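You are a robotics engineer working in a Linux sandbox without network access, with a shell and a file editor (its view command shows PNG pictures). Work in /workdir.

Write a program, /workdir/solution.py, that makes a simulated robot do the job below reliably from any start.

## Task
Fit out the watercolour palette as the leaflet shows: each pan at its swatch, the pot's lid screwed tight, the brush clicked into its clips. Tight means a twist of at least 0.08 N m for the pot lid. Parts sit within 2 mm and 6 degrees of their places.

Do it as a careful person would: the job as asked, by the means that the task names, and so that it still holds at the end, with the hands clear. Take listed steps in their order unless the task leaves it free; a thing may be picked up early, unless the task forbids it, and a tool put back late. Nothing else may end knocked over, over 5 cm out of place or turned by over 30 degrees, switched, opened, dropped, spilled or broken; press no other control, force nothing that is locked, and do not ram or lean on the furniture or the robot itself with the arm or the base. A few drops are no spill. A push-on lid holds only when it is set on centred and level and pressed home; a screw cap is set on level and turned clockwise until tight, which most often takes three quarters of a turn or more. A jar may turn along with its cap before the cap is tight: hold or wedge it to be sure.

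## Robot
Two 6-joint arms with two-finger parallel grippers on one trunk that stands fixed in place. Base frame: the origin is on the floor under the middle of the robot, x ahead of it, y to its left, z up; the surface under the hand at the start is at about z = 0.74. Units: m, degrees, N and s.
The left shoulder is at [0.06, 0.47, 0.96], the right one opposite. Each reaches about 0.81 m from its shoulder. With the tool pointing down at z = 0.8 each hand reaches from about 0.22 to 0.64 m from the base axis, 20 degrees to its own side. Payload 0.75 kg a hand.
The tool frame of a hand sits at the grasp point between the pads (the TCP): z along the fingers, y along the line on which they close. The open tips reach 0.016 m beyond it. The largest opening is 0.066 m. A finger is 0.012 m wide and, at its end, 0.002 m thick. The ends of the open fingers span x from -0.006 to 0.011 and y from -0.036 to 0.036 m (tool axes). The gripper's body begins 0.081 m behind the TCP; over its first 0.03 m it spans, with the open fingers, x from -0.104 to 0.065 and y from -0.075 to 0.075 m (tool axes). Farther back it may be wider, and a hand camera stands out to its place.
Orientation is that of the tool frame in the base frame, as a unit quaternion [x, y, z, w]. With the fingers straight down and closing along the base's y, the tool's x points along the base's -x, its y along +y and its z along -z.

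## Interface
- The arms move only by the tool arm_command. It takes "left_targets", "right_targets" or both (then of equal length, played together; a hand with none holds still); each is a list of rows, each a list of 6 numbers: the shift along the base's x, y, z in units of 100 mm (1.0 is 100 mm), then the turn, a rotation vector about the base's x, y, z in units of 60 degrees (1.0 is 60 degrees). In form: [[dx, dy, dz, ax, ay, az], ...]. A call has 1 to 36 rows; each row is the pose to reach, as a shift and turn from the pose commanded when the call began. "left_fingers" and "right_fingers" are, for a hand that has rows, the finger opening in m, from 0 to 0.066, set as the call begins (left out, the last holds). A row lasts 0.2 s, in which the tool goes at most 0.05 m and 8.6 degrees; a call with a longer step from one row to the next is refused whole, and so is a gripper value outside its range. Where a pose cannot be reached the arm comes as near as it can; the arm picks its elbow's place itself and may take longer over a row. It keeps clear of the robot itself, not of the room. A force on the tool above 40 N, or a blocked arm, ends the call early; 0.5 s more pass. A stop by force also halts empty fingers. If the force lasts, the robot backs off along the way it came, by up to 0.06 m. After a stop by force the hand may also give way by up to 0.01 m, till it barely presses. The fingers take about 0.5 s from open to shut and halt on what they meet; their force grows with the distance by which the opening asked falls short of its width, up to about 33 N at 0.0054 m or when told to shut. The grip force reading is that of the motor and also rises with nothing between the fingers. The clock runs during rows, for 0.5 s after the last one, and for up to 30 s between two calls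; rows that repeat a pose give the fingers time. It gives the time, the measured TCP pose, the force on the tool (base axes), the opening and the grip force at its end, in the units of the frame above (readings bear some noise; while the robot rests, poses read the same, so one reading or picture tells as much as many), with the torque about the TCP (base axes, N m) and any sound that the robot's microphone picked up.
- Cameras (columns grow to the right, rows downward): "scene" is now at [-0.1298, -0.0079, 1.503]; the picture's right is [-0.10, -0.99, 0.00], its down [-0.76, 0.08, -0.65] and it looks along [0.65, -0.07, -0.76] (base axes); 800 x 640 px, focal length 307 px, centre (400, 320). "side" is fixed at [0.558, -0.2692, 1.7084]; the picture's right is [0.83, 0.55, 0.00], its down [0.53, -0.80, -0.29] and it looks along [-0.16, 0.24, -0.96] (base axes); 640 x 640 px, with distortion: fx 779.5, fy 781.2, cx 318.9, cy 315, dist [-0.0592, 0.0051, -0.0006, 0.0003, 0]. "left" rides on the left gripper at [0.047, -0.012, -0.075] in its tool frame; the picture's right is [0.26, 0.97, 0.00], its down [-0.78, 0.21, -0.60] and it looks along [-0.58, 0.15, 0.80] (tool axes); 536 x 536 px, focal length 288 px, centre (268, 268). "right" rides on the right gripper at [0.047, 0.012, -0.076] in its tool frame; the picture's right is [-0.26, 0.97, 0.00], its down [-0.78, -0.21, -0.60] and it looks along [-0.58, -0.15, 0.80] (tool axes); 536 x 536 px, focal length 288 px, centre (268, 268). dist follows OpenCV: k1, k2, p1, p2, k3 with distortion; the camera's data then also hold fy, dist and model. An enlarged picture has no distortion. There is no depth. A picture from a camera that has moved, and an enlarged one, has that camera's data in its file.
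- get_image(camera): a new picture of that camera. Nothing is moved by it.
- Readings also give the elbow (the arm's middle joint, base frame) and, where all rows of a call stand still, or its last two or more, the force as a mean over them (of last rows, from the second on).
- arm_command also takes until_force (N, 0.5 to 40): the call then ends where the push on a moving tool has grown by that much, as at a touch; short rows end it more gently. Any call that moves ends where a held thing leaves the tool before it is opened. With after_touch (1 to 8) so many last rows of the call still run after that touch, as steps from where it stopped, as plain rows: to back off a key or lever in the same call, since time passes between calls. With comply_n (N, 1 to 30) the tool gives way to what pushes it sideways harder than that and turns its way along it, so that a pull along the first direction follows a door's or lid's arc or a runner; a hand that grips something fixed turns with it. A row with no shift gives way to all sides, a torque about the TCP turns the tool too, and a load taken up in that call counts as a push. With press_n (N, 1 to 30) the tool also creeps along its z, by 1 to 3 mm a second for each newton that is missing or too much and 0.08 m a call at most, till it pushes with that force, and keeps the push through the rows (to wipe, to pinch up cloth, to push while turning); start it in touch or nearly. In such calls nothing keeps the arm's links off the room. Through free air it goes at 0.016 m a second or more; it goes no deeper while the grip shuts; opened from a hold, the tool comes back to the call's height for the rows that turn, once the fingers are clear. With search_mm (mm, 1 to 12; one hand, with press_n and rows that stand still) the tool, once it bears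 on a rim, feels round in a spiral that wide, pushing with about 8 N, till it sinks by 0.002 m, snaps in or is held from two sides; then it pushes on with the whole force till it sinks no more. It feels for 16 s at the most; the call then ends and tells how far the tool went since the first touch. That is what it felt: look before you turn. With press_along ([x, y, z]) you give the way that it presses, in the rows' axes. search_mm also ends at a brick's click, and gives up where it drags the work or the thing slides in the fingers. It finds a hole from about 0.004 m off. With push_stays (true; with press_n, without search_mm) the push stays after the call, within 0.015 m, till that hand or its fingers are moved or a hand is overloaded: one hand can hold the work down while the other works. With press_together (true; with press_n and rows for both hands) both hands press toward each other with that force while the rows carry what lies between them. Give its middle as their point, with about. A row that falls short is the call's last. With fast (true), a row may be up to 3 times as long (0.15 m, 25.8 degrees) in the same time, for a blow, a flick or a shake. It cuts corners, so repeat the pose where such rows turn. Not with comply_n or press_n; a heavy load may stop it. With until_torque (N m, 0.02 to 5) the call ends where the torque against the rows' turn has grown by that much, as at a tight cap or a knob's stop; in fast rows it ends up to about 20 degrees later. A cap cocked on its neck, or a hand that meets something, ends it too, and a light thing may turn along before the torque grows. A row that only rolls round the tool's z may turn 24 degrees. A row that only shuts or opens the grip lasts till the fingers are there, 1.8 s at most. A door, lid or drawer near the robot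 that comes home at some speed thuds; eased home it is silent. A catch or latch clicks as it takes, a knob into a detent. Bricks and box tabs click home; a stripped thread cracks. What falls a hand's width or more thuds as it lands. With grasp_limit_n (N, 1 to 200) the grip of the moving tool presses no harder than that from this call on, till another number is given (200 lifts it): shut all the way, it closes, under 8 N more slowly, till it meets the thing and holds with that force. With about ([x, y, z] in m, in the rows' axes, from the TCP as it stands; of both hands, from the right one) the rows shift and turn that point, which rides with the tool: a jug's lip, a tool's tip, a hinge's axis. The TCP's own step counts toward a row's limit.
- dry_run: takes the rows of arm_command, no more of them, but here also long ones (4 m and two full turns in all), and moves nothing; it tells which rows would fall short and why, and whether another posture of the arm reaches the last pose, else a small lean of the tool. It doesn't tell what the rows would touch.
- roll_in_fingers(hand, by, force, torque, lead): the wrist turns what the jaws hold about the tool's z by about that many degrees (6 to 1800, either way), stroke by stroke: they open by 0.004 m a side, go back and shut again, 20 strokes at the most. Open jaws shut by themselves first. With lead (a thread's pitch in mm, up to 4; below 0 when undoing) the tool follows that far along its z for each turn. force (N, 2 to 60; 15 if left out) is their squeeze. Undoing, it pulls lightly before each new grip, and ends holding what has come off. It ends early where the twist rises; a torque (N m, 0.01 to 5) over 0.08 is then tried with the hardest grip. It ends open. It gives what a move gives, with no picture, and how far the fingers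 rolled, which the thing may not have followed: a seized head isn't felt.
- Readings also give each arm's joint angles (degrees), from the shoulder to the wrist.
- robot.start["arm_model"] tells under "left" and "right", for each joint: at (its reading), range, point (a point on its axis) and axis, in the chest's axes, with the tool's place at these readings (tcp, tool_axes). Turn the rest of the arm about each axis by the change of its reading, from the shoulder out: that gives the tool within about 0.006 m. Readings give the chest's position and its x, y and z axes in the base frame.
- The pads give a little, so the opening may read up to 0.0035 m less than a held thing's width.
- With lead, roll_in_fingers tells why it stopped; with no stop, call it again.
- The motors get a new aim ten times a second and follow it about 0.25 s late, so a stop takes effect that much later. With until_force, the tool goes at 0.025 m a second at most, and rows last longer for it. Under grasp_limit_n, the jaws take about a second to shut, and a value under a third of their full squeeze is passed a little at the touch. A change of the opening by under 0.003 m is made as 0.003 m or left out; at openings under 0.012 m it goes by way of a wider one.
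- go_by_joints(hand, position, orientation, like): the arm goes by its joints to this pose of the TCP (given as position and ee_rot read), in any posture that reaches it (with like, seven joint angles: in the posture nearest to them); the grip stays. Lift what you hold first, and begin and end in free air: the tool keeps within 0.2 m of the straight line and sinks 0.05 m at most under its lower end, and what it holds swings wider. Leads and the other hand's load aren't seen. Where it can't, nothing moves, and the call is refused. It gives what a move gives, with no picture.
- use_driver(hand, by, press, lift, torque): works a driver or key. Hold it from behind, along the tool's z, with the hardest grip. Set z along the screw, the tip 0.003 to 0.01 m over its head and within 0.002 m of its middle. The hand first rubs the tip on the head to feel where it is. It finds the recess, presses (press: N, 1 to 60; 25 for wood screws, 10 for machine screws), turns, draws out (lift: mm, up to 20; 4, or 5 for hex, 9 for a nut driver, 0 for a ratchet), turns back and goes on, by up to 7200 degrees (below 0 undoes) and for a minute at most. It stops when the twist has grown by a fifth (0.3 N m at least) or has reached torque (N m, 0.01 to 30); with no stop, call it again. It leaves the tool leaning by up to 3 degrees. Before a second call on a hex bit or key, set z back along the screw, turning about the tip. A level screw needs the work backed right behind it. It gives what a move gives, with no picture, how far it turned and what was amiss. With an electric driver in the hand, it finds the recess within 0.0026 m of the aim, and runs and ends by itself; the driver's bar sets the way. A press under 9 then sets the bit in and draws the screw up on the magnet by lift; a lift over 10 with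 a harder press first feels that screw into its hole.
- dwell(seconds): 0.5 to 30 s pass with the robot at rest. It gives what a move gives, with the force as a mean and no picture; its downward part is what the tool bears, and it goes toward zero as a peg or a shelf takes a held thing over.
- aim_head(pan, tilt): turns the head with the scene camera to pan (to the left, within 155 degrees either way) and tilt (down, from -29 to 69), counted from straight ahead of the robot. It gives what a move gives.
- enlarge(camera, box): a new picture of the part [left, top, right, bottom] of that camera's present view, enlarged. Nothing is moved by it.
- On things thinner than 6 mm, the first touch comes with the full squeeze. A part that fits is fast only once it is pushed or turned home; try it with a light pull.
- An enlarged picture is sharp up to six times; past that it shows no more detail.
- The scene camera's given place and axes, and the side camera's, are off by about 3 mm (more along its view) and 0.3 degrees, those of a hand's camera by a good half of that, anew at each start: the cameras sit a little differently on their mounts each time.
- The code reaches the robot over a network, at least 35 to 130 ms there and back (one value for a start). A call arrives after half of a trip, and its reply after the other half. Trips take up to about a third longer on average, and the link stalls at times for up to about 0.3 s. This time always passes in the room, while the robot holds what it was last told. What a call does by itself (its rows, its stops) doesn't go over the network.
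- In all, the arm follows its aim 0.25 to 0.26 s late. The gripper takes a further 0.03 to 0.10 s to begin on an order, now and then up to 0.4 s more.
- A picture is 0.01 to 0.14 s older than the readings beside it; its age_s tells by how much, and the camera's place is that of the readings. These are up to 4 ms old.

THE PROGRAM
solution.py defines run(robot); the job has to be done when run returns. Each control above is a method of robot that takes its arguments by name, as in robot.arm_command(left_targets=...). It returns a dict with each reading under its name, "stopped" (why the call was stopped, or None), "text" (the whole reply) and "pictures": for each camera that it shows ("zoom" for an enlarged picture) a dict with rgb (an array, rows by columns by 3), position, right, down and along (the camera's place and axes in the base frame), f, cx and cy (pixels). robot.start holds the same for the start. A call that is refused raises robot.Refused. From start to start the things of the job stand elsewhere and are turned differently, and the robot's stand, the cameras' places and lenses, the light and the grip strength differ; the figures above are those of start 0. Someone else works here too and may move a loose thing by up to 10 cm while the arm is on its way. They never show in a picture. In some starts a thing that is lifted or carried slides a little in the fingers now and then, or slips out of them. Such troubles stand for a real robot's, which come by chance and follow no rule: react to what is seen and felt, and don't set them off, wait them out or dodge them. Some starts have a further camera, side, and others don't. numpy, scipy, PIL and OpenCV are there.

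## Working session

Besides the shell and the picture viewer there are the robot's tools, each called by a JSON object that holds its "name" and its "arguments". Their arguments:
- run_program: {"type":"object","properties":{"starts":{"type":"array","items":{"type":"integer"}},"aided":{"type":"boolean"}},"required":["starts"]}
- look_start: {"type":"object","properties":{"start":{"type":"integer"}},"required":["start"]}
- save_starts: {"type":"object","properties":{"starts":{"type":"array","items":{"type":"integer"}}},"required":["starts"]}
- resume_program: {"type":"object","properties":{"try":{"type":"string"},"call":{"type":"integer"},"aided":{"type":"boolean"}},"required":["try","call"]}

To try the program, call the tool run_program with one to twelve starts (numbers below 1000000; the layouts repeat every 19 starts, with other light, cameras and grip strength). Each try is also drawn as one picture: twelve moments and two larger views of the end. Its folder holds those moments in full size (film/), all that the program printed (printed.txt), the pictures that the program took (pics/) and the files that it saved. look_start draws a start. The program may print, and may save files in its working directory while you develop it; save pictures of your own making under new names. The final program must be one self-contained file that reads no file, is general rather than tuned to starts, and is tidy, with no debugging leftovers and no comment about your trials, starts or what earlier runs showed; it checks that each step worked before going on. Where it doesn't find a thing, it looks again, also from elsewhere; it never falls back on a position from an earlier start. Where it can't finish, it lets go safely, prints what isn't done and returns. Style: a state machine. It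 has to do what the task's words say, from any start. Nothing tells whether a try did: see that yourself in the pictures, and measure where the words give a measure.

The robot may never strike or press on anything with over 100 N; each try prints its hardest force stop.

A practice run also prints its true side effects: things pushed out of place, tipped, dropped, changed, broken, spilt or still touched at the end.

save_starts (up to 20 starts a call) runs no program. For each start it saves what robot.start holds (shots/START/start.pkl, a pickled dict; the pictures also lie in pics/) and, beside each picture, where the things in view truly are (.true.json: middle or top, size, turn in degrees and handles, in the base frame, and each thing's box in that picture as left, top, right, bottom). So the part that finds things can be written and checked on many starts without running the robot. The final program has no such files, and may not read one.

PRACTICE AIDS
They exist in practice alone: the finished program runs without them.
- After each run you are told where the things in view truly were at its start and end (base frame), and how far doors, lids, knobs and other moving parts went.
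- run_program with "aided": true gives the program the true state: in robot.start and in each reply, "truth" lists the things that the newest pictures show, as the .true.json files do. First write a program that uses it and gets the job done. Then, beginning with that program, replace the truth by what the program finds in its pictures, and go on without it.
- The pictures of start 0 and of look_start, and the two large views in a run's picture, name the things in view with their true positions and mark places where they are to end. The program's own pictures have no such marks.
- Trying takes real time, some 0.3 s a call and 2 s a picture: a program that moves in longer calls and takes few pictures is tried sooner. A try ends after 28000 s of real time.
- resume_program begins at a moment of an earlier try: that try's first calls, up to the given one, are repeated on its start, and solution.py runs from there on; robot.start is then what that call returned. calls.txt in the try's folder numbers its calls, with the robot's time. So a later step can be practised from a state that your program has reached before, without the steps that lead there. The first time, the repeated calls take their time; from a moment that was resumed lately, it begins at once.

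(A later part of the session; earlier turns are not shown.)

```bash
cd /workdir; ls runs/* | head -30; head -120 runs/003_start0/printed.txt
```

```text
runs/002_start0:
calls.txt
film
film.png
pics
printed.txt
solution.py

runs/003_start0:
calls.txt
film
film.png
log.pkl
pics
printed.txt
solution.py
[0.4, -0.1, 0.92] 0 0 None [0.3973, -0.1039, 0.9202] [47.3, 31.2, 0.0, 71.5, 0.0, 77.7, 47.2] [-6.9, -7.4, -0.3]
[0.4, -0.1, 0.85] 0 0 None [0.3998, -0.1002, 0.8553] [47.4, 35.6, 0.0, 76.8, 0.0, 67.1, 47.3] [1.4, 1.5, 2.8]
[0.43, -0.1, 0.8] 90 0 None [0.4267, -0.1033, 0.8003] [44.6, 44.6, 0.0, 71.5, 1.1, 65.0, -45.8] [-9.0, -7.8, 0.4]
[0.43, -0.05, 0.78] 90 0 None [0.4271, -0.0529, 0.7787] [48.3, 54.6, 0.0, 56.2, 1.1, 70.3, -42.4] [-9.4, -10.7, 1.3]
[0.43, 0.0, 0.78] 90 -20 None [0.4284, -0.003, 0.7767] [46.9, 53.2, 0.0, 61.9, 18.2, 52.8, -52.9] [4.2, 5.1, 1.0]
[0.43, 0.04, 0.78] 90 -30 None [0.4267, 0.0335, 0.7762] [47.4, 55.5, 0.0, 60.4, 29.1, 46.7, -59.8] [-7.9, -9.0, 2.6]
[0.37, -0.13, 0.82] 45 0 None [0.3666, -0.13, 0.8134] [47.6, 32.6, 0.0, 91.3, 0.9, 57.1, 1.9] [5.6, 6.3, -4.0]
[0.33, -0.05, 0.79] 0 0 None [0.3277, -0.0531, 0.7899] [57.4, 40.8, 0.0, 81.1, -0.2, 58.1, 57.1] [-5.6, -7.7, 1.7]
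[0.33, -0.1, 0.85] -90 0 None [0.328, -0.1006, 0.8428] [54.5, 30.1, 0.0, 89.3, -1.3, 62.5, 144.7] [6.1, 7.6, -3.9]
[0.43, -0.15, 0.8] -90 0 None [0.4242, -0.1534, 0.8012] [41.5, 38.2, 0.0, 83.6, -1.4, 59.6, 132.3] [-6.9, -5.3, 2.4]
0 [ 401. -100.  850.] [ -4.4  -5.2 -12.8] [47.3, 37.2, 0.0, 77.6, 0.0, 66.5, 47.3] [-1.1, -0.9, -5.0]
0 [ 402. -100.  850.] [ -4.5  -4.1 -11.2] [47.3, 37.2, 0.0, 77.3, 0.0, 66.7, 47.3] [-1.4, -2.5, -3.6]
0 [ 403. -100.  850.] [ -4.9  -3.6 -10.2] [47.3, 37.2, 0.0, 77.0, 0.0, 66.9, 47.3] [-3.0, -2.6, -3.6]
0 [ 404. -100.  850.] [-5.  -2.7 -8.4] [47.3, 37.2, 0.0, 76.7, 0.0, 67.0, 47.3] [-3.4, -3.2, -2.3]
0 [ 405. -100.  850.] [-4.5 -3.8 -8.3] [47.1, 37.2, 0.0, 76.7, 0.0, 67.0, 47.1] [-1.8, -1.6, -2.0]
0 [ 406. -100.  850.] [-4.8 -3.7 -7.2] [47.0, 37.2, 0.0, 76.5, 0.0, 67.2, 47.1] [-3.8, -2.7, -2.8]
0 [ 407. -100.  850.] [-4.9 -3.3 -6.1] [47.0, 37.2, 0.0, 76.3, 0.0, 67.2, 47.0] [-4.3, -4.9, -2.1]
0 [ 408. -100.  850.] [-4.6 -2.9 -4.6] [46.9, 37.2, 0.0, 76.0, 0.0, 67.4, 46.9] [-4.6, -5.4, -1.5]
0 [ 407. -100.  850.] [-3.4 -2.8 -4.4] [46.9, 37.2, 0.0, 75.9, 0.0, 67.4, 46.9] [-2.7, -2.7, -0.3]
0 [ 406. -100.  850.] [-2.4 -2.8 -4.4] [46.9, 37.2, 0.0, 75.9, 0.0, 67.4, 46.9] [0.3, -0.4, -1.1]
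0 [ 405. -100.  850.] [-1.4 -2.7 -4.3] [46.9, 37.2, 0.0, 75.9, 0.0, 67.4, 46.9] [-0.8, 0.1, -0.2]
0 [ 404. -100.  850.] [-0.4 -2.7 -4.2] [46.9, 37.2, 0.0, 75.9, 0.0, 67.4, 46.9] [2.5, 2.6, -0.2]
0 [ 403. -100.  850.] [-0.3 -2.2 -4.6] [47.0, 37.1, 0.0, 76.0, 0.0, 67.4, 47.0] [6.3, 6.0, -0.5]
0 [ 402. -100.  850.] [-0.9 -3.7 -7.2] [47.0, 37.1, 0.0, 76.6, 0.0, 67.1, 47.0] [6.5, 8.0, -1.3]
0 [ 401. -100.  850.] [-0.5 -4.1 -7.8] [47.0, 37.1, 0.0, 76.7, 0.0, 67.1, 47.0] [7.4, 8.3, -1.8]
0 [ 400. -100.  850.] [-1.1 -3.4 -8.1] [47.2, 37.1, 0.0, 76.9, 0.0, 67.0, 47.2] [7.9, 7.9, -1.0]
0 [ 399. -100.  850.] [-1.  -4.2 -9.2] [47.3, 37.1, 0.0, 77.1, 0.0, 66.9, 47.2] [8.5, 8.3, -1.4]
0 [ 398. -100.  850.] [-1.  -3.9 -9.8] [47.4, 37.0, 0.0, 77.3, 0.0, 66.8, 47.3] [8.2, 9.3, -2.8]
0 [ 397. -100.  850.] [ -1.4  -3.8 -10. ] [47.5, 37.0, 0.0, 77.5, 0.0, 66.7, 47.4] [8.8, 8.7, -3.1]
0 [ 396. -100.  850.] [-0.6 -3.8 -9.5] [47.5, 36.9, 0.0, 77.6, 0.0, 66.7, 47.5] [8.9, 8.6, -2.6]
0 [ 395. -100.  850.] [-1.2 -3.5 -9.7] [47.7, 36.7, 0.0, 77.9, 0.1, 66.6, 47.6] [8.1, 8.6, -2.1]
0 [ 394. -100.  850.] [-0.4 -3.5 -9.6] [47.7, 36.7, 0.0, 78.0, 0.1, 66.6, 47.6] [8.7, 8.2, -2.4]
0 [ 393. -100.  850.] [-1.  -4.4 -9.7] [47.7, 36.4, 0.0, 78.5, 0.1, 66.3, 47.7] [8.2, 9.1, -1.8]
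0 [ 392. -100.  850.] [-0.6 -4.  -9.6] [47.8, 36.3, 0.0, 78.6, 0.1, 66.2, 47.8] [8.5, 8.2, -1.6]
0 [ 393. -100.  850.] [-1.6 -4.  -9.5] [47.8, 36.3, 0.0, 78.6, 0.1, 66.2, 47.8] [6.9, 5.7, -2.6]
0 [ 394. -100.  850.] [-2.6 -4.  -9.4] [47.8, 36.3, 0.0, 78.6, 0.0, 66.2, 47.8] [3.6, 4.7, -3.3]
0 [ 395. -100.  850.] [-3.6 -4.  -9.2] [47.8, 36.3, 0.0, 78.6, 0.0, 66.2, 47.8] [3.5, 3.4, -2.0]
0 [ 396. -100.  850.] [-4.7 -3.9 -9. ] [47.8, 36.3, 0.0, 78.6, 0.0, 66.3, 47.8] [-2.5, -2.7, -4.2]
0 [ 397. -100.  850.] [-5.  -3.1 -8. ] [47.8, 36.2, 0.0, 78.4, 0.0, 66.3, 47.8] [-3.8, -3.2, -2.9]
0 [ 398. -100.  850.] [-4.1 -3.3 -7.1] [47.7, 36.2, 0.0, 78.2, 0.0, 66.3, 47.7] [-3.8, -4.3, -2.5]
0 [ 399. -100.  850.] [-4.4 -2.6 -5.5] [47.6, 36.2, 0.0, 77.9, 0.0, 66.5, 47.6] [-3.4, -4.6, -1.6]
0 [ 400. -100.  850.] [-4.3 -2.1 -3.9] [47.6, 36.2, 0.0, 77.5, 0.0, 66.8, 47.6] [-5.2, -5.7, -1.0]
1 [400. -99. 850.] [-3.6 -3.5 -3.9] [47.5, 36.2, 0.0, 77.5, 0.0, 66.8, 47.5] [-4.7, -3.7, -0.1]
1 [400. -98. 850.] [-2.7 -3.4 -2.1] [47.5, 36.2, 0.0, 77.2, 0.0, 66.9, 47.5] [-5.4, -6.5, -1.0]
1 [400. -97. 850.] [-2.  -3.7 -0.9] [47.5, 36.2, 0.0, 76.9, 0.0, 67.1, 47.5] [-6.0, -6.3, -0.9]
1 [400. -96. 850.] [-1.9 -3.7 -0.4] [47.6, 36.3, 0.0, 76.8, 0.0, 67.1, 47.6] [-7.1, -7.6, -0.3]
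1 [400. -95. 850.] [-2.  -3.6  0.9] [47.7, 36.3, 0.0, 76.5, 0.0, 67.2, 47.6] [-6.6, -7.9, 0.0]
1 [400. -94. 850.] [-2.  -3.1  1.5] [47.8, 36.4, 0.0, 76.1, 0.0, 67.4, 47.7] [-7.8, -7.8, -0.4]
1 [400. -93. 850.] [-2.1 -2.8  1. ] [47.9, 36.6, 0.0, 75.8, 0.0, 67.5, 47.8] [-7.3, -8.4, 0.3]
1 [400. -92. 850.] [-1.6 -2.3  0.5] [48.0, 36.9, 0.0, 75.5, 0.0, 67.6, 47.9] [-7.1, -8.4, -0.8]
1 [400. -93. 850.] [-1.6 -1.2  0.5] [48.0, 36.9, 0.0, 75.4, 0.0, 67.6, 47.9] [-4.7, -4.6, 0.8]
1 [400. -94. 850.] [-1.6 -0.2  0.5] [48.0, 36.9, 0.0, 75.4, 0.0, 67.6, 47.9] [-1.4, -0.8, 0.7]
1 [400. -95. 850.] [-2.2  0.3  0.1] [48.0, 36.9, 0.0, 75.5, 0.0, 67.6, 47.9] [3.4, 3.4, 0.8]
1 [400. -96. 850.] [-1.9  0.  -1. ] [47.9, 36.9, 0.0, 75.7, 0.0, 67.5, 47.9] [4.5, 4.1, 0.5]
1 [400. -97. 850.] [-2.5 -1.  -2.7] [47.8, 36.9, 0.0, 76.1, 0.0, 67.4, 47.8] [4.8, 6.4, 0.0]
1 [400. -98. 850.] [-2.7 -0.5 -4. ] [47.7, 36.9, 0.0, 76.4, 0.0, 67.1, 47.7] [4.9, 6.0, 0.8]
1 [400. -99. 850.] [-2.2 -0.8 -4.4] [47.6, 36.9, 0.0, 76.5, 0.0, 67.1, 47.6] [6.5, 6.1, -0.5]
1 [ 400. -100.  850.] [-2.8 -0.9 -5.9] [47.6, 36.9, 0.0, 76.8, 0.0, 67.0, 47.6] [6.1, 7.3, -1.0]
1 [ 400. -101.  850.] [-2.6 -1.6 -7. ] [47.4, 36.8, 0.0, 77.1, 0.0, 66.9, 47.4] [7.2, 7.8, -1.6]
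1 [ 400. -102.  850.] [-2.6 -1.6 -7.4] [47.3, 36.8, 0.0, 77.2, 0.0, 66.9, 47.4] [6.7, 8.8, -2.1]
1 [ 400. -103.  850.] [-2.5 -1.6 -8.4] [47.3, 36.8, 0.0, 77.5, 0.0, 66.7, 47.3] [7.4, 8.2, -1.6]
1 [ 400. -104.  850.] [ -3.7  -2.  -10.1] [47.3, 36.7, 0.0, 77.9, 0.0, 66.6, 47.3] [8.0, 9.9, -1.6]
1 [ 400. -105.  850.] [ -4.1  -1.6 -10.7] [47.2, 36.7, 0.0, 78.1, 0.0, 66.4, 47.3] [7.7, 9.3, -2.0]
1 [ 400. -106.  850.] [ -3.7  -1.5 -10.2] [47.1, 36.5, 0.0, 78.3, 0.0, 66.4, 47.2] [7.7, 9.0, -2.7]
1 [ 400. -107.  850.] [-4.2 -2.  -9.6] [47.0, 36.3, 0.0, 78.7, 0.0, 66.2, 47.1] [8.9, 9.1, -2.8]
1 [ 400. -108.  850.] [-4.2 -1.  -9.5] [47.0, 36.2, 0.0, 78.8, 0.0, 66.2, 47.1] [8.1, 8.9, -1.8]
1 [ 400. -107.  850.] [ -4.4  -2.4 -10. ] [47.0, 36.2, 0.0, 78.9, 0.0, 66.1, 47.1] [5.8, 6.4, -2.9]
1 [ 400. -106.  850.] [-4.4 -3.4 -9.8] [47.0, 36.2, 0.0, 78.9, 0.0, 66.1, 47.1] [3.7, 2.9, -3.3]
1 [ 400. -105.  850.] [-4.3 -4.3 -9.6] [47.0, 36.2, 0.0, 78.9, 0.0, 66.1, 47.1] [0.8, 0.3, -3.8]
1 [ 400. -104.  850.] [-4.3 -5.1 -9.4] [47.0, 36.1, 0.0, 78.9, 0.0, 66.1, 47.1] [-1.2, -1.0, -2.7]
1 [ 400. -103.  850.] [-4.  -5.4 -9. ] [47.1, 36.1, 0.0, 78.8, 0.0, 66.1, 47.1] [-2.4, -2.7, -3.8]
1 [ 400. -102.  850.] [-3.  -5.5 -7. ] [47.1, 36.1, 0.0, 78.4, 0.0, 66.2, 47.1] [-3.3, -4.2, -2.8]
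1 [ 400. -101.  850.] [-3.2 -4.6 -5.2] [47.2, 36.1, 0.0, 78.0, 0.0, 66.5, 47.2] [-3.9, -4.5, -2.1]
1 [ 400. -100.  850.] [-2.7 -4.5 -4.2] [47.3, 36.1, 0.0, 77.9, 0.0, 66.5, 47.3] [-3.6, -6.0, -1.4]
2 [ 400. -100.  851.] [-2.4 -4.2 -4.7] [47.3, 36.1, 0.0, 77.8, 0.0, 66.6, 47.3] [-5.4, -5.3, -1.5]
2 [ 400. -100.  852.] [-2.9 -3.7 -5.3] [47.4, 36.1, 0.0, 77.6, 0.0, 66.8, 47.3] [-3.5, -5.2, -1.6]
2 [ 400. -100.  853.] [-2.9 -3.6 -6.1] [47.4, 36.1, 0.0, 77.6, 0.0, 66.8, 47.3] [-3.1, -3.2, -0.3]
2 [ 400. -100.  854.] [-3.5 -4.5 -7.2] [47.4, 36.1, 0.0, 77.6, 0.0, 67.1, 47.3] [-3.1, -4.4, -2.2]
2 [ 400. -100.  855.] [-3.1 -4.  -6.9] [47.4, 36.1, 0.0, 77.4, 0.0, 67.2, 47.3] [-1.9, -0.6, -1.6]
2 [ 400. -100.  856.] [-3.4 -4.3 -7.7] [47.4, 36.1, 0.0, 77.4, 0.0, 67.4, 47.3] [-1.5, -1.7, -2.7]
2 [ 400. -100.  857.] [-3.6 -4.6 -8.8] [47.4, 36.1, 0.0, 77.3, 0.0, 67.6, 47.3] [-2.2, -2.9, -3.8]
2 [ 400. -100.  858.] [-3.4 -4.5 -8.8] [47.4, 36.1, 0.0, 77.2, 0.0, 67.7, 47.3] [-1.8, -2.8, -3.8]
2 [ 400. -100.  857.] [-3.3 -4.4 -7.6] [47.4, 36.1, 0.0, 77.2, 0.0, 67.8, 47.3] [-2.7, -2.3, -2.9]
2 [ 400. -100.  856.] [-3.2 -4.3 -6.4] [47.4, 36.1, 0.0, 77.1, 0.0, 67.8, 47.3] [-2.0, -2.5, -2.3]
2 [ 400. -100.  855.] [-3.2 -4.  -5.2] [47.4, 36.0, 0.0, 77.1, 0.0, 67.8, 47.3] [0.5, -1.2, -1.9]
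2 [ 400. -100.  854.] [-2.9 -3.7 -4.1] [47.4, 36.0, 0.0, 77.1, 0.0, 67.7, 47.3] [-1.1, -2.5, -0.7]
2 [ 400. -100.  853.] [-2.3 -3.1 -2.8] [47.4, 36.0, 0.0, 77.1, 0.0, 67.4, 47.3] [0.3, 0.6, 0.7]
2 [ 400. -100.  852.] [-1.9 -2.6 -1.8] [47.4, 36.0, 0.0, 77.1, 0.0, 67.3, 47.3] [-0.9, -2.1, 0.8]
2 [ 400. -100.  851.] [-1.6 -2.  -0.8] [47.4, 36.0, 0.0, 77.1, 0.0, 67.1, 47.3] [-0.2, -0.2, 0.8]
2 [ 400. -100.  850.] [-1.1 -1.5  0.1] [47.4, 36.0, 0.0, 77.1, 0.0, 66.9, 47.3] [3.5, 2.7, 2.0]
2 [ 400. -100.  849.] [-1.1 -1.5  1. ] [47.4, 36.1, 0.0, 77.1, 0.0, 66.9, 47.3] [2.6, 4.0, 1.6]
2 [ 400. -100.  848.] [-1.2 -1.5  1.6] [47.4, 36.1, 0.0, 77.1, 0.0, 66.8, 47.3] [-0.6, -0.5, 2.1]
2 [ 400. -100.  847.] [-0.7 -1.   2.4] [47.4, 36.1, 0.0, 77.1, 0.1, 66.6, 47.3] [1.9, 3.2, 2.1]
2 [ 400. -100.  846.] [-0.3 -0.7  3.4] [47.4, 36.1, 0.0, 77.2, 0.1, 66.4, 47.3] [1.5, 0.4, 1.5]
2 [ 400. -100.  845.] [-0.2 -0.5  4.1] [47.4, 36.1, 0.0, 77.2, 0.1, 66.3, 47.3] [0.4, 0.9, 2.1]
2 [ 400. -100.  844.] [-0.5 -0.6  4.7] [47.4, 36.1, 0.0, 77.2, 0.1, 66.3, 47.3] [-0.4, -0.1, 2.9]
2 [ 400. -100.  843.] [-0.3 -0.3  5.1] [47.4, 36.2, 0.0, 77.2, 0.1, 66.2, 47.3] [0.7, 1.0, 3.5]
2 [ 400. -100.  842.] [-0.2 -0.1  5. ] [47.4, 36.3, 0.0, 77.3, 0.1, 66.0, 47.3] [1.3, 1.8, 2.6]
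2 [ 400. -100.  843.] [-0.2 -0.2  3.8] [47.4, 36.3, 0.0, 77.3, 0.1, 66.0, 47.3] [1.4, 2.2, 3.0]
2 [ 400. -100.  844.] [-0.3 -0.3  2.6] [47.4, 36.3, 0.0, 77.3, 0.1, 66.0, 47.3] [1.7, 1.3, 1.7]
2 [ 400. -100.  845.] [-0.2 -0.6  1.4] [47.4, 36.3, 0.0, 77.3, 0.1, 66.0, 47.3] [1.2, 1.1, 1.1]
2 [ 400. -100.  846.] [-0.4 -0.8  0.3] [47.4, 36.3, 0.0, 77.4, 0.0, 66.0, 47.3] [1.2, 1.6, -0.1]
2 [ 400. -100.  847.] [-1.3 -1.7 -0.8] [47.4, 36.3, 0.0, 77.4, 0.0, 66.3, 47.3] [-2.5, -2.3, 0.5]
2 [ 400. -100.  848.] [-1.4 -1.8 -1.9] [47.4, 36.3, 0.0, 77.4, 0.0, 66.3, 47.3] [0.2, 0.3, -0.1]
2 [ 400. -100.  849.] [-1.6 -2.1 -2.9] [47.4, 36.3, 0.0, 77.4, 0.0, 66.4, 47.3] [1.1, 1.9, -1.5]
2 [ 400. -100.  850.] [-2.3 -2.6 -3.9] [47.4, 36.3, 0.0, 77.4, 0.0, 66.7, 47.3] [-3.3, -2.0, -1.0]
0.036 0.0359 0.2
0.024 0.0239 0.1
0.009 0.008 0.0
0.0 0.0 25.5
time: 106.9
left_position: [0.2983, 0.2992, 1.0029]
left_ee_rot: [-0.002, 1.0, -0.004, -0.001]
left_wrist_force: [-0.3, -0.5, 0.2]
left_mean force: [0.49, -0.44, -0.12]
left_ft_torque: [0.04, 0.03, -0.02]
left_finger_gap: 0.0659
left_grip_force: 0.1
left_joint angles: [35.4, -11.3, 0.0, 113.5, 0.4, 77.7, 35.4]
left_elbow: [0.06, 0.4699, 1.266]
```

```bash
cd /workdir; cat > dev/mont.py <<'E'
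import sys,cv2,numpy as np,glob
def mont(files,out,cols=4,size=None,label=True):
    ims=[]
    for f in files:
        i=cv2.imread(f) if isinstance(f,str) else f
        if size: i=cv2.resize(i,(size,int(size*i.shape[0]/i.shape[1])),interpolation=cv2.INTER_AREA)
        if label and isinstance(f,str): cv2.putText(i,f.split('/')[-1][:-4],(4,16),0,0.55,(255,255,0),2)
        ims.append(i)
    H=max(i.shape[0] for i in ims);W=max(i.shape[1] for i in ims)
    rows=-(-len(ims)//cols); M=np.zeros((rows*H,cols*W,3),np.uint8)
    for k,i in enumerate(ims): M[k//cols*H:k//cols*H+i.shape[0],k%cols*W:k%cols*W+i.shape[1]]=i
    cv2.imwrite(out,M)
if __name__=='__main__':
    mont(sys.argv[4:],sys.argv[1],int(sys.argv[2]),int(sys.argv[3]))
E
ls runs/003_start0/pics/*.png | tr '\n' ' '; python3 dev/mont.py v/a.png 4 440 $(ls runs/003_start0/pics/*.png | grep -v 000_ | head -12)
```

```text
runs/003_start0/pics/000_left.png runs/003_start0/pics/000_right.png runs/003_start0/pics/000_scene.png runs/003_start0/pics/000_side.png runs/003_start0/pics/003_right.png runs/003_start0/pics/006_right.png runs/003_start0/pics/008_right.png runs/003_start0/pics/010_right.png runs/003_start0/pics/013_right.png runs/003_start0/pics/015_right.png runs/003_start0/pics/017_right.png runs/003_start0/pics/020_right.png runs/003_start0/pics/022_right.png runs/003_start0/pics/025_right.png runs/003_start0/pics/138_right.png runs/003_start0/pics/139_zoom.png runs/003_start0/pics/141_right.png runs/003_start0/pics/142_zoom.png runs/003_start0/pics/145_right.png runs/003_start0/pics/146_zoom.png runs/003_start0/pics/148_right.png runs/003_start0/pics/149_zoom.png 
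```

View /workdir/v/a.png

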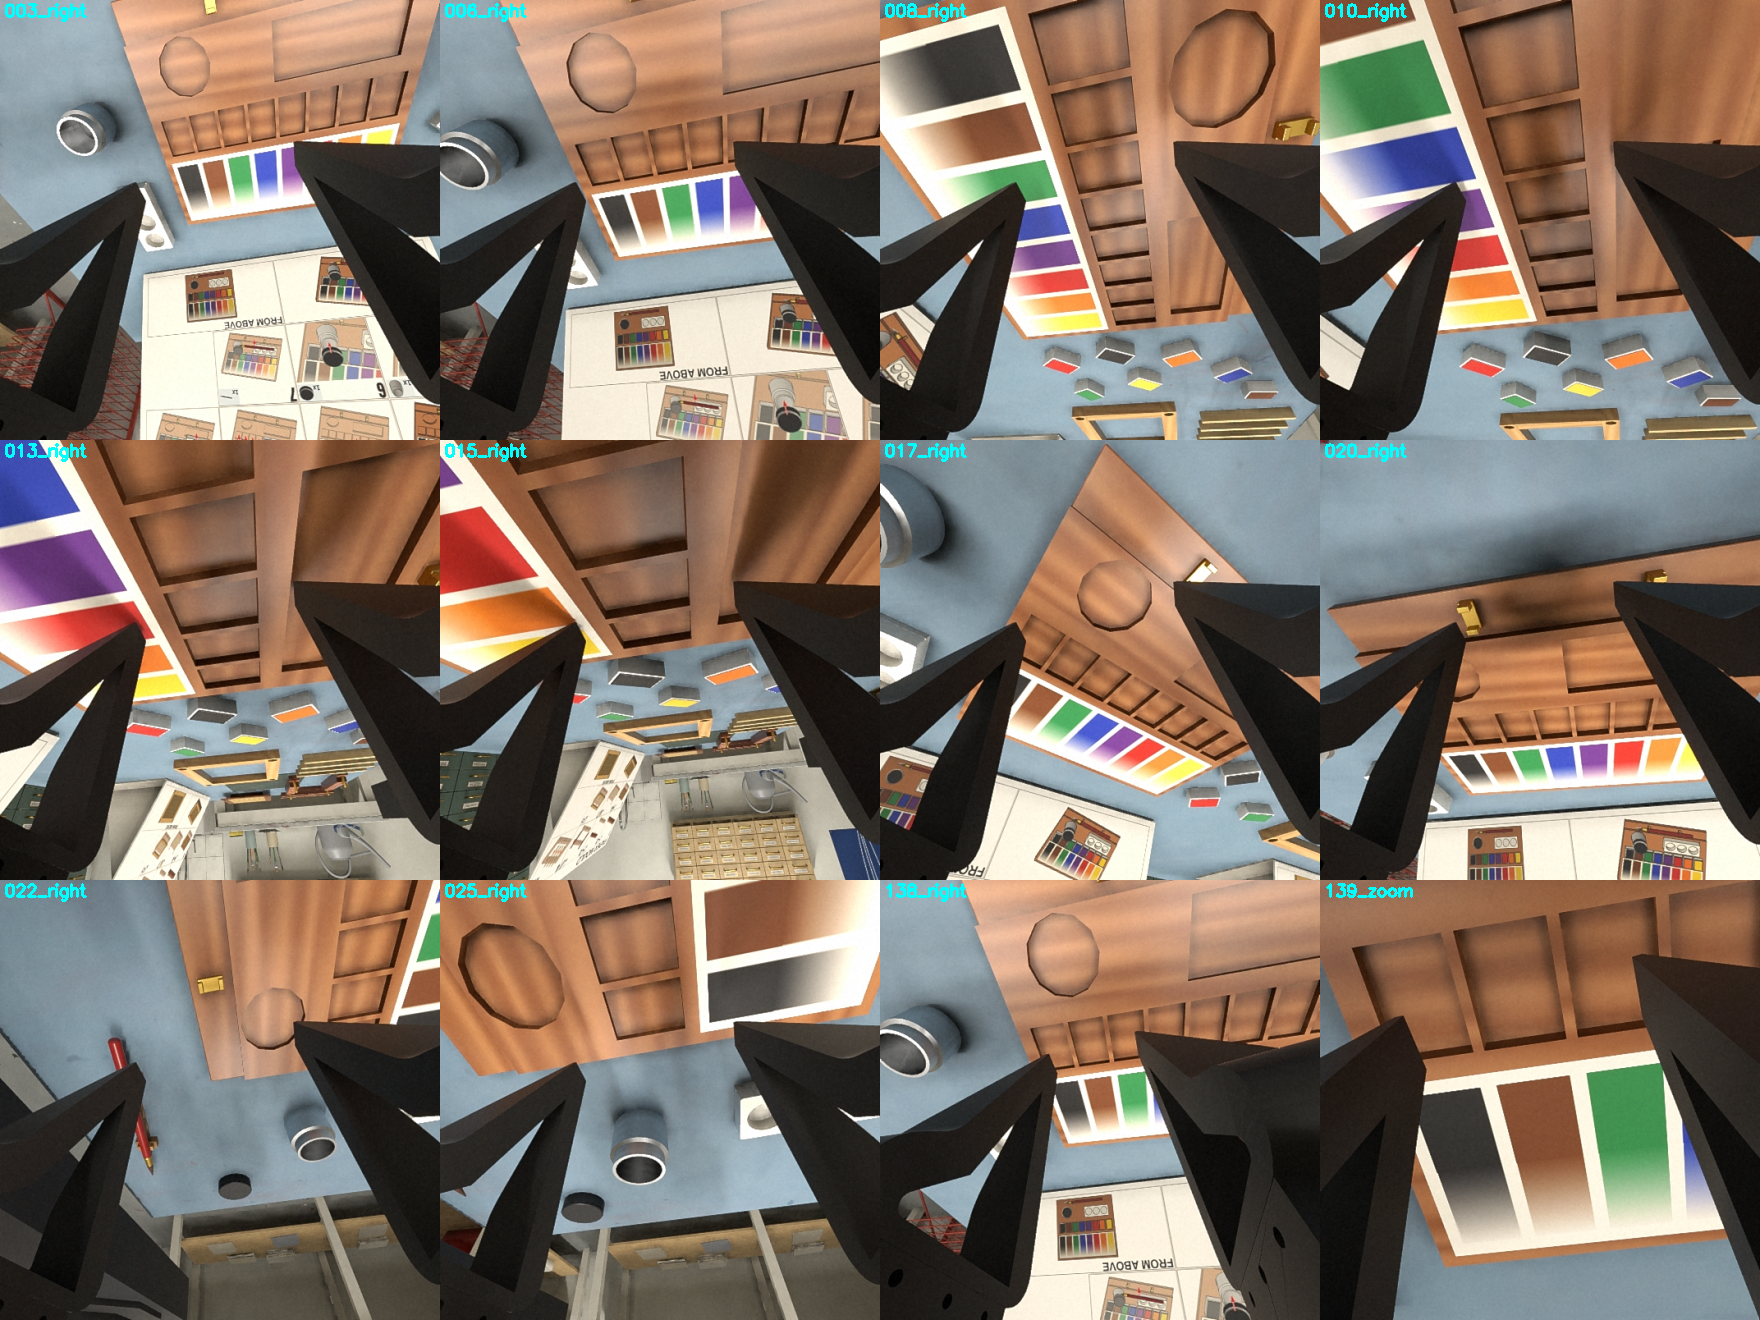

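```bash
cd /workdir; cat > dev/u.py <<'E'
import json,numpy as np,cv2,pickle,glob
from scipy.spatial.transform import Rotation as Rot
def load(f):
    f=f[:-4] if f.endswith('.png') else f
    p=json.load(open(f+'.json')); p={k:(np.array(v,float) if isinstance(v,list) else v) for k,v in p.items()}
    p['rgb']=cv2.imread(f+'.png')[:,:,::-1].copy(); return p
def proj(p,P):
    d=np.array(P,float)-p['position']; z=d@p['along']
    return np.stack([p['cx']+p['f']*(d@p['right'])/z, p['cy']+p['f']*(d@p['down'])/z],-1)
def hit(p,uv,z):
    uv=np.array(uv,float); d=p['along']+((uv[...,0:1]-p['cx'])*p['right']+(uv[...,1:2]-p['cy'])*p['down'])/p['f']
    return p['position']+d*((z-p['position'][2])/d[...,2:3])
def rect(p,c,yaw,z,w,h,res):
    a=np.radians(yaw); ex=np.array([np.cos(a),np.sin(a),0]); ey=np.array([-np.sin(a),np.cos(a),0])
    X,Y=np.meshgrid(np.arange(-w/2,w/2,res),np.arange(h/2,-h/2,-res))
    P=np.array([c[0],c[1],z])+X[...,None]*ex+Y[...,None]*ey
    uv=(proj(p,P)-0.5).astype(np.float32)
    return cv2.remap(p['rgb'],uv[...,0],uv[...,1],cv2.INTER_CUBIC)
def save(f,i): cv2.imwrite(f,np.ascontiguousarray(i[:,:,::-1]))
E
cat > dev/g1.py <<'E'
from u import *
a=load('../runs/002_start0/pics/011_zoom');b=load('../runs/002_start0/pics/008_zoom')
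o=[]
for p in(a,b):
    i=rect(p,[.425,-.052],-90,.751,.26,.24,.00028)
    for k in range(-12,13):
        x=int((k*.01+.13)/.00028); cv2.line(i,(x,0),(x,12),(255,255,0)); cv2.putText(i,str(k),(x-8,25),0,.4,(255,255,0))
        y=int((.12-k*.01)/.00028); cv2.line(i,(0,y),(12,y),(255,255,0)); cv2.putText(i,str(k),(14,y+4),0,.4,(255,255,0))
    o.append(i)
save('../v/a.png',np.hstack(o))
E
cd dev; python3 g1.py
```

```text
(no output)
```

View /workdir/v/a.png

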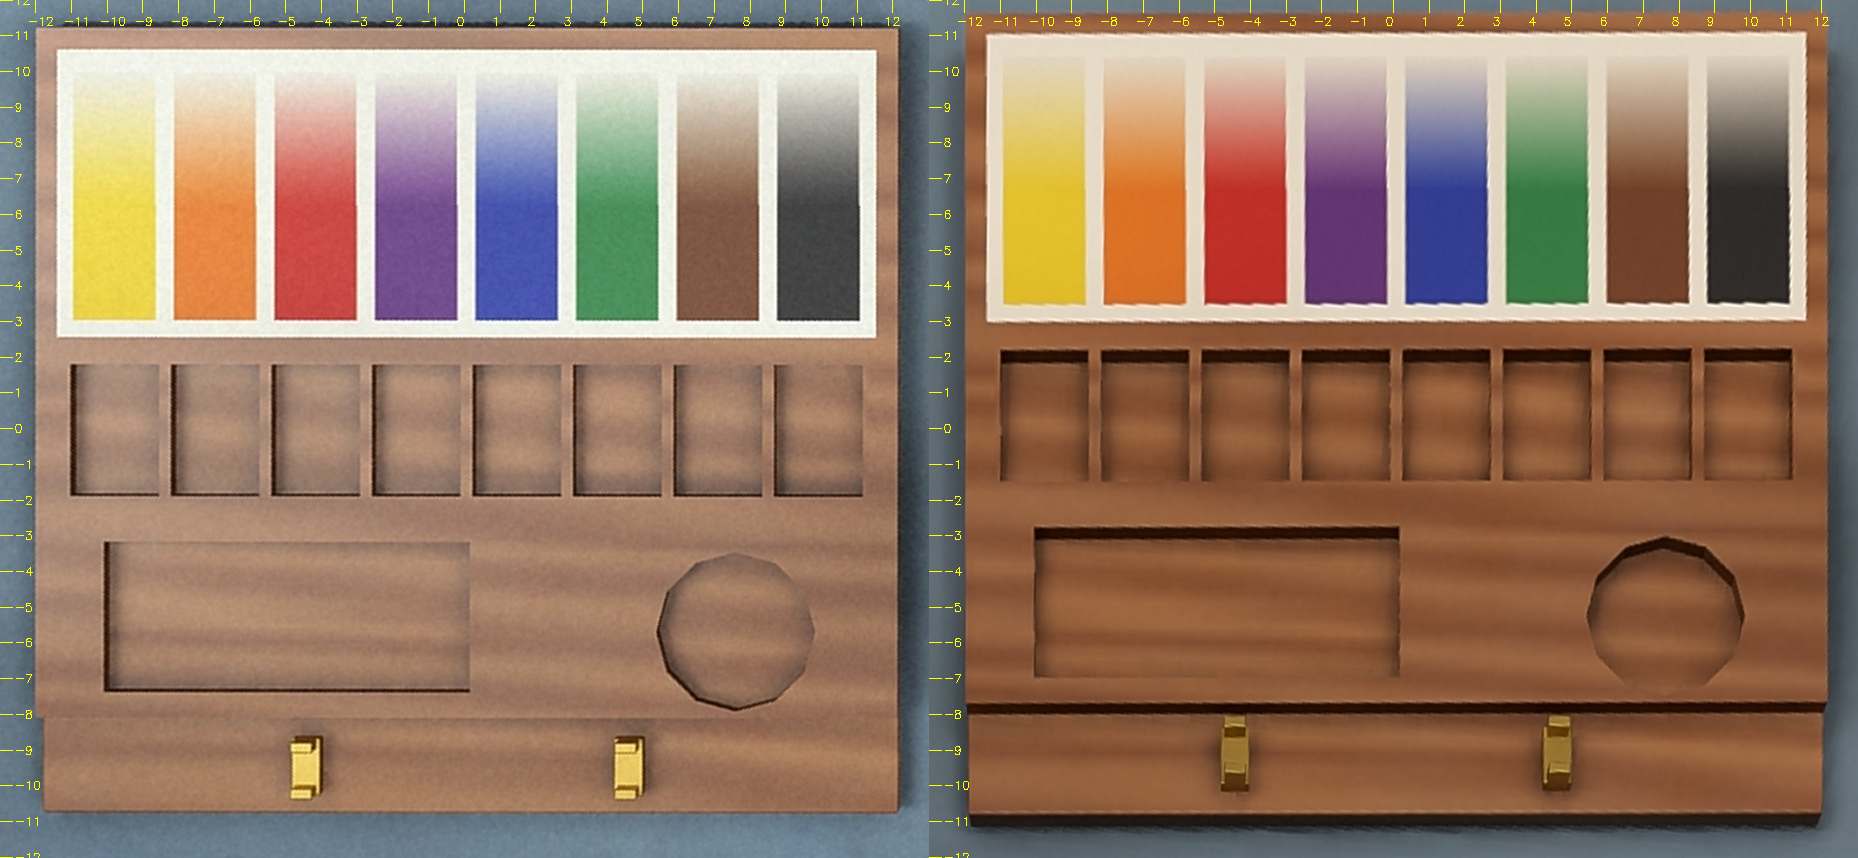

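```bash
cd /workdir; cat > dev/kin0.py <<'E'
import numpy as np,pickle
from scipy.spatial.transform import Rotation as Rot
def rv(v): return Rot.from_rotvec(v).as_matrix()
J=[0,1,3,4,5,6]
class Kin:
    def __init__(s,start,h):
        m=start['arm_model'][h]; s.at=np.radians(m['at'])[J]; s.pt=np.array(m['point'])[J]+start['chest position']; s.ax=np.array(m['axis'])[J]; s.ax/=np.linalg.norm(s.ax,axis=1)[:,None]
        s.p=np.array(m['tcp'])+start['chest position']; s.R=Rot.from_matrix(np.array(m['tool_axes']).T).as_matrix()
    def fk(s,q):
        R=np.eye(3);t=np.zeros(3);A=[];P=[]
        for a,p,d in zip(s.ax,s.pt,q-s.at):
            A.append(R@a);P.append(R@p+t)
            r=rv(a*d); t=t+R@(p-r@p); R=R@r
        p=R@s.p+t; A=np.array(A);P=np.array(P)
        return p,R@s.R,np.vstack([np.cross(A,p-P).T,A.T])
    def ik(s,p,R,q):
        q=q.copy()
        for i in range(20):
            a,B,Jm=s.fk(q); e=np.r_[p-a,Rot.from_matrix(R@B.T).as_rotvec()]
            q+=np.linalg.solve(Jm,e)
            if abs(e).max()<1e-7:break
        return q
E
cat > dev/j1.py <<'E'
from kin0 import *
st=pickle.load(open('../shots/0/start.pkl','rb'));k=Kin(st,'right')
L=pickle.load(open('../runs/003_start0/log.pkl','rb'))
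np.set_printoptions(precision=2,suppress=True,linewidth=200)
pc=pr=None
for e in L:
    if e['name']!='arm_command':continue
    r=e['res'];q=np.radians(r['right_joint angles'])[J]
    p,R,_=k.fk(q)
    qr=k.ik(np.array(r['right_position']),Rot.from_quat(r['right_ee_rot']).as_matrix(),q)
    qc=k.ik(*e['cmd']['right'],q)
    if e['n']<62 : print(e['n'],(p-r['right_position'])*1000,'err',np.degrees(qc-qr),'dc',np.degrees(qc-pc) if pc is not None else '','dq',np.degrees(qr-pr) if pc is not None else '')
    pc,pr=qc,qr
E
cd dev; python3 j1.py
```

```text
1 [0.29 0.17 0.07] err [ 0.01 -0.02  0.01  0.    0.01  0.01] dc  dq 
2 [ 0.33 -0.43 -0.26] err [ 0.05  0.7  -1.17  0.07  0.05  0.15] dc [  4.89  17.4  -11.86  -0.04  -6.44   5.12] dq [  4.85  16.68 -10.69  -0.1   -6.48   4.98]
4 [ 0.27 -0.2  -0.23] err [-0.04  0.85 -0.44  0.11  0.15 -0.09] dc [ -0.     4.46   6.18   0.   -10.64  -0.01] dq [  0.09   4.32   5.45  -0.05 -10.74   0.23]
6 [ 0.22  0.03 -0.3 ] err [ 0.4   0.23 -0.39 -1.13 -0.88  0.72] dc [ -2.41   8.35  -5.2   -0.07  -3.15 -92.38] dq [ -2.85   8.96  -5.24   1.18  -2.12 -93.19]
8 [-0.08  0.27  0.2 ] err [ 0.37 -0.05 -0.18 -1.16 -0.86  0.93] dc [  3.62   9.8  -15.14   0.     5.34   3.62] dq [  3.65  10.08 -15.35   0.03   5.32   3.41]
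10 [ 0.42 -0.12 -0.16] err [ 0.42 -0.59  0.56 -0.95 -1.55  0.96] dc [ -1.27  -1.98   6.46  17.27 -18.17 -10.51] dq [ -1.33  -1.45   5.72  17.06 -17.48 -10.54]
12 [ 0.01 -0.23 -0.61] err [ 0.53  0.08 -0.77 -0.99 -1.37  1.1 ] dc [ 0.59  2.91 -2.79 10.87 -6.04 -6.76] dq [ 0.49  2.25 -1.46 10.91 -6.22 -6.9 ]
14 [-0.02 -0.47  0.09] err [-0.01 -0.85  0.05 -0.83 -0.14  0.62] dc [ -0.3  -23.68  31.54 -28.11  11.77  61.28] dq [  0.24 -22.74  30.72 -28.28  10.53  61.76]
16 [ 0.09  0.41 -0.13] err [-0.13  0.66 -1.31  0.3   0.68  0.05] dc [  9.62   9.57 -11.34   0.04   1.75  54.6 ] dq [ 9.74  8.06 -9.98 -1.08  0.93 55.16]
18 [ 0.54 -0.03 -0.12] err [-0.68 -1.53  1.09  1.34 -1.5  -0.91] dc [ -3.39 -12.87  10.54  -0.01   2.27  86.62] dq [ -2.84 -10.67   8.14  -1.06   4.45  87.59]
20 [-0.06 -0.21 -0.13] err [-0.7   0.4  -0.52  1.56 -1.3  -1.67] dc [-13.03  10.1   -7.42   0.01  -2.67 -13.03] dq [-13.01   8.17  -5.82  -0.21  -2.86 -12.28]
22 [0.53 0.23 0.38] err [ 0.17 -0.78 -1.62 -0.16  0.87  0.12] dc [  6.57  -2.21  -6.63  -0.01   8.9  -83.42] dq [  5.7   -1.03  -5.53   1.71   6.73 -85.21]
23 [0.35 0.13 0.09] err [ 0.02 -0.69 -1.42  0.03  0.73  0.01] dc [-0.08  0.13 -0.23 -0.    0.11 -0.08] dq [ 0.06  0.04 -0.43 -0.18  0.24  0.02]
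24 [ 0.13 -0.23 -0.09] err [-0.07 -0.58 -1.28  0.03  0.64 -0.09] dc [-0.08  0.13 -0.24 -0.    0.11 -0.08] dq [ 0.01  0.02 -0.38 -0.01  0.19  0.01]
25 [ 0.21 -0.    0.33] err [-0.15 -0.4  -1.39  0.04  0.74 -0.16] dc [-0.08  0.13 -0.24 -0.    0.11 -0.08] dq [-0.01 -0.05 -0.13 -0.01  0.01 -0.01]
26 [ 0.22  0.08 -0.04] err [-0.23 -0.25 -1.28  0.05  0.65 -0.25] dc [-0.08  0.13 -0.24 -0.    0.11 -0.08] dq [-0.   -0.02 -0.34 -0.01  0.2  -0.  ]
27 [-0.   -0.   -0.14] err [-0.07 -0.1  -1.55 -0.03  0.84 -0.17] dc [-0.08  0.13 -0.24 -0.    0.11 -0.08] dq [-0.24 -0.02  0.02  0.08 -0.08 -0.16]
28 [ 0.22 -0.39 -0.29] err [-0.13  0.07 -1.63  0.06  0.82 -0.27] dc [-0.08  0.13 -0.24 -0.    0.11 -0.08] dq [-0.02 -0.04 -0.16 -0.09  0.12  0.02]
29 [ 0.09  0.03 -0.44] err [-0.14  0.18 -1.59 -0.03  0.77 -0.25] dc [-0.08  0.13 -0.24 -0.    0.11 -0.08] dq [-0.07  0.02 -0.28  0.08  0.17 -0.11]
30 [ 0.09 -0.26 -0.5 ] err [-0.15  0.32 -1.53 -0.02  0.73 -0.26] dc [-0.08  0.13 -0.24 -0.    0.11 -0.08] dq [-0.07 -0.01 -0.3  -0.01  0.15 -0.07]
31 [ 0.27  0.04 -0.22] err [-0.06  0.16 -1.21 -0.02  0.56 -0.16] dc [ 0.08 -0.13  0.24  0.   -0.11  0.08] dq [-0.01  0.02 -0.08 -0.    0.06 -0.01]
32 [ 0.27  0.04 -0.22] err [ 0.02  0.03 -0.97 -0.02  0.45 -0.08] dc [ 0.08 -0.13  0.24  0.   -0.11  0.08] dq [0. 0. 0. 0. 0. 0.]
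33 [ 0.27 -0.06 -0.32] err [ 0.1  -0.11 -0.69 -0.02  0.32 -0.01] dc [ 0.08 -0.13  0.24  0.   -0.11  0.08] dq [ 0.01  0.01 -0.03  0.    0.03  0.01]
34 [ 0.27 -0.06 -0.42] err [ 0.18 -0.23 -0.45 -0.02  0.19  0.08] dc [ 0.08 -0.13  0.24  0.   -0.11  0.08] dq [ 0.   -0.01 -0.01 -0.    0.01  0.  ]
35 [ 0.28 -0.22  0.38] err [ 0.15 -0.35 -0.32 -0.02  0.18  0.16] dc [ 0.08 -0.13  0.24  0.   -0.11  0.08] dq [ 0.11 -0.01  0.11  0.   -0.1  -0.  ]
36 [ 0.32 -0.39  0.11] err [ 0.22 -0.38 -0.8  -0.03  0.53  0.12] dc [ 0.08 -0.13  0.24  0.   -0.11  0.08] dq [ 0.01 -0.09  0.71  0.01 -0.46  0.13]
37 [ 0.54 -0.4   0.23] err [ 0.29 -0.54 -0.64 -0.03  0.37  0.19] dc [ 0.08 -0.13  0.24  0.   -0.11  0.08] dq [0.02 0.02 0.08 0.01 0.06 0.01]
38 [ 0.33 -0.48 -0.42] err [ 0.15 -0.64 -0.52  0.05  0.27  0.13] dc [ 0.08 -0.13  0.23  0.   -0.11  0.08] dq [ 0.22 -0.03  0.11 -0.08 -0.    0.14]
39 [ 0.07  0.34 -0.27] err [ 0.23 -0.74 -0.57  0.04  0.26  0.1 ] dc [ 0.08 -0.13  0.23  0.   -0.1   0.08] dq [ 0.01 -0.03  0.28  0.01 -0.09  0.12]
40 [0.04 0.21 0.25] err [ 0.24 -0.89 -0.43 -0.05  0.19  0.26] dc [ 0.08 -0.13  0.23  0.   -0.1   0.08] dq [ 0.07  0.02  0.1   0.09 -0.04 -0.08]
41 [ 0.28  0.12 -0.49] err [ 0.16 -0.92 -0.41  0.03  0.12  0.15] dc [ 0.08 -0.13  0.23  0.   -0.1   0.08] dq [ 0.16 -0.09  0.21 -0.08 -0.03  0.19]
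42 [ 0.24 -0.14 -0.6 ] err [ 0.26 -0.93 -0.3  -0.05  0.1   0.29] dc [ 0.08 -0.13  0.23  0.   -0.1   0.08] dq [-0.01 -0.12  0.12  0.08 -0.08 -0.05]
43 [-0.31  0.25 -0.08] err [ 0.16 -0.97 -0.28  0.03  0.02  0.15] dc [ 0.08 -0.13  0.23  0.   -0.1   0.08] dq [ 0.19 -0.09  0.2  -0.08 -0.03  0.22]
44 [-0.49 -0.17 -0.65] err [ 0.26 -1.   -0.19 -0.06  0.06  0.28] dc [ 0.09 -0.13  0.23  0.   -0.1   0.09] dq [-0.01 -0.09  0.14  0.08 -0.14 -0.05]
45 [ 0.33 -0.13 -0.32] err [ 0.25 -0.87 -0.46  0.02  0.11  0.24] dc [ 0.09 -0.13  0.23  0.   -0.1   0.09] dq [ 0.1  -0.26  0.5  -0.08 -0.15  0.13]
46 [ 0.28  0.04 -0.03] err [ 0.28 -0.91 -0.36 -0.06  0.14  0.31] dc [ 0.09 -0.12  0.23  0.   -0.1   0.09] dq [ 0.05 -0.08  0.13  0.09 -0.13  0.02]
47 [ 0.28  0.04 -0.13] err [ 0.2  -0.78 -0.58 -0.06  0.23  0.22] dc [-0.09  0.12 -0.23 -0.    0.1  -0.09] dq [ 0.   -0.01 -0.01 -0.    0.01  0.  ]
48 [ 0.52 -0.18 -0.23] err [ 0.08 -0.6  -0.89  0.03  0.43  0.06] dc [-0.09  0.13 -0.23 -0.    0.1  -0.09] dq [ 0.03 -0.06  0.08 -0.09 -0.1   0.07]
49 [ 0.52 -0.18 -0.43] err [-0.01 -0.45 -1.11  0.03  0.51 -0.02] dc [-0.09  0.13 -0.23 -0.    0.1  -0.09] dq [ 0.   -0.02 -0.01 -0.    0.03  0.  ]
50 [ 0.38 -0.53 -0.62] err [-0.11 -0.31 -1.33  0.03  0.58 -0.12] dc [-0.08  0.13 -0.23 -0.    0.1  -0.08] dq [ 0.02 -0.02 -0.01  0.    0.03  0.02]
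51 [ 0.58 -0.34  0.18] err [-0.2  -0.19 -1.33  0.04  0.63 -0.22] dc [-0.08  0.13 -0.23 -0.    0.1  -0.08] dq [ 0.01  0.01 -0.22 -0.01  0.06  0.01]
52 [0.08 0.12 0.22] err [-0.08 -0.03 -1.42 -0.03  0.81 -0.18] dc [-0.08  0.13 -0.23 -0.    0.1  -0.08] dq [-0.21 -0.03 -0.14  0.07 -0.08 -0.12]
53 [ 0.69 -0.43  0.05] err [-0.16  0.04 -1.23 -0.03  0.54 -0.15] dc [-0.08  0.13 -0.23 -0.    0.1  -0.08] dq [-0.01  0.05 -0.43 -0.    0.38 -0.12]
54 [ 0.4  -0.05  0.36] err [-0.19  0.2  -1.18 -0.02  0.49 -0.18] dc [-0.08  0.13 -0.23 -0.    0.1  -0.08] dq [-0.05 -0.03 -0.28 -0.01  0.15 -0.05]
55 [ 0.34 -0.23  0.36] err [-0.02  0.31 -1.38 -0.02  0.58 -0.13] dc [ 0.08  0.14 -0.26  0.    0.11  0.08] dq [-0.09  0.03 -0.06 -0.    0.03  0.02]
56 [ 0.34 -0.36 -0.01] err [ 0.04  0.44 -1.23 -0.02  0.47 -0.07] dc [ 0.08  0.14 -0.26  0.    0.12  0.08] dq [ 0.01  0.01 -0.4  -0.01  0.22  0.02]
57 [ 0.29 -0.34  0.24] err [ 0.12  0.6  -1.27 -0.01  0.51  0.01] dc [ 0.08  0.14 -0.26  0.    0.12  0.08] dq [-0.   -0.02 -0.22 -0.01  0.07  0.  ]
58 [-0.21 -0.49 -0.66] err [ 0.13  0.63 -1.22 -0.01  0.44  0.13] dc [ 0.08  0.14 -0.26  0.    0.12  0.08] dq [ 0.07  0.11 -0.31 -0.    0.2  -0.05]
59 [ 0.13 -0.03 -0.51] err [ 0.11  0.84 -1.34 -0.    0.5   0.11] dc [ 0.08  0.14 -0.26  0.    0.12  0.08] dq [ 0.1  -0.07 -0.14 -0.01  0.05  0.1 ]
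60 [ 0.36  0.03 -0.06] err [ 0.1   0.88 -1.28 -0.08  0.49  0.13] dc [ 0.08  0.14 -0.26  0.    0.12  0.08] dq [ 0.08  0.11 -0.32  0.08  0.13  0.05]
61 [0.42 0.   0.14] err [ 0.03  0.86 -1.36  0.01  0.66  0.03] dc [ 0.08  0.14 -0.26  0.    0.12  0.08] dq [ 0.14  0.16 -0.19 -0.09 -0.05  0.18]
```

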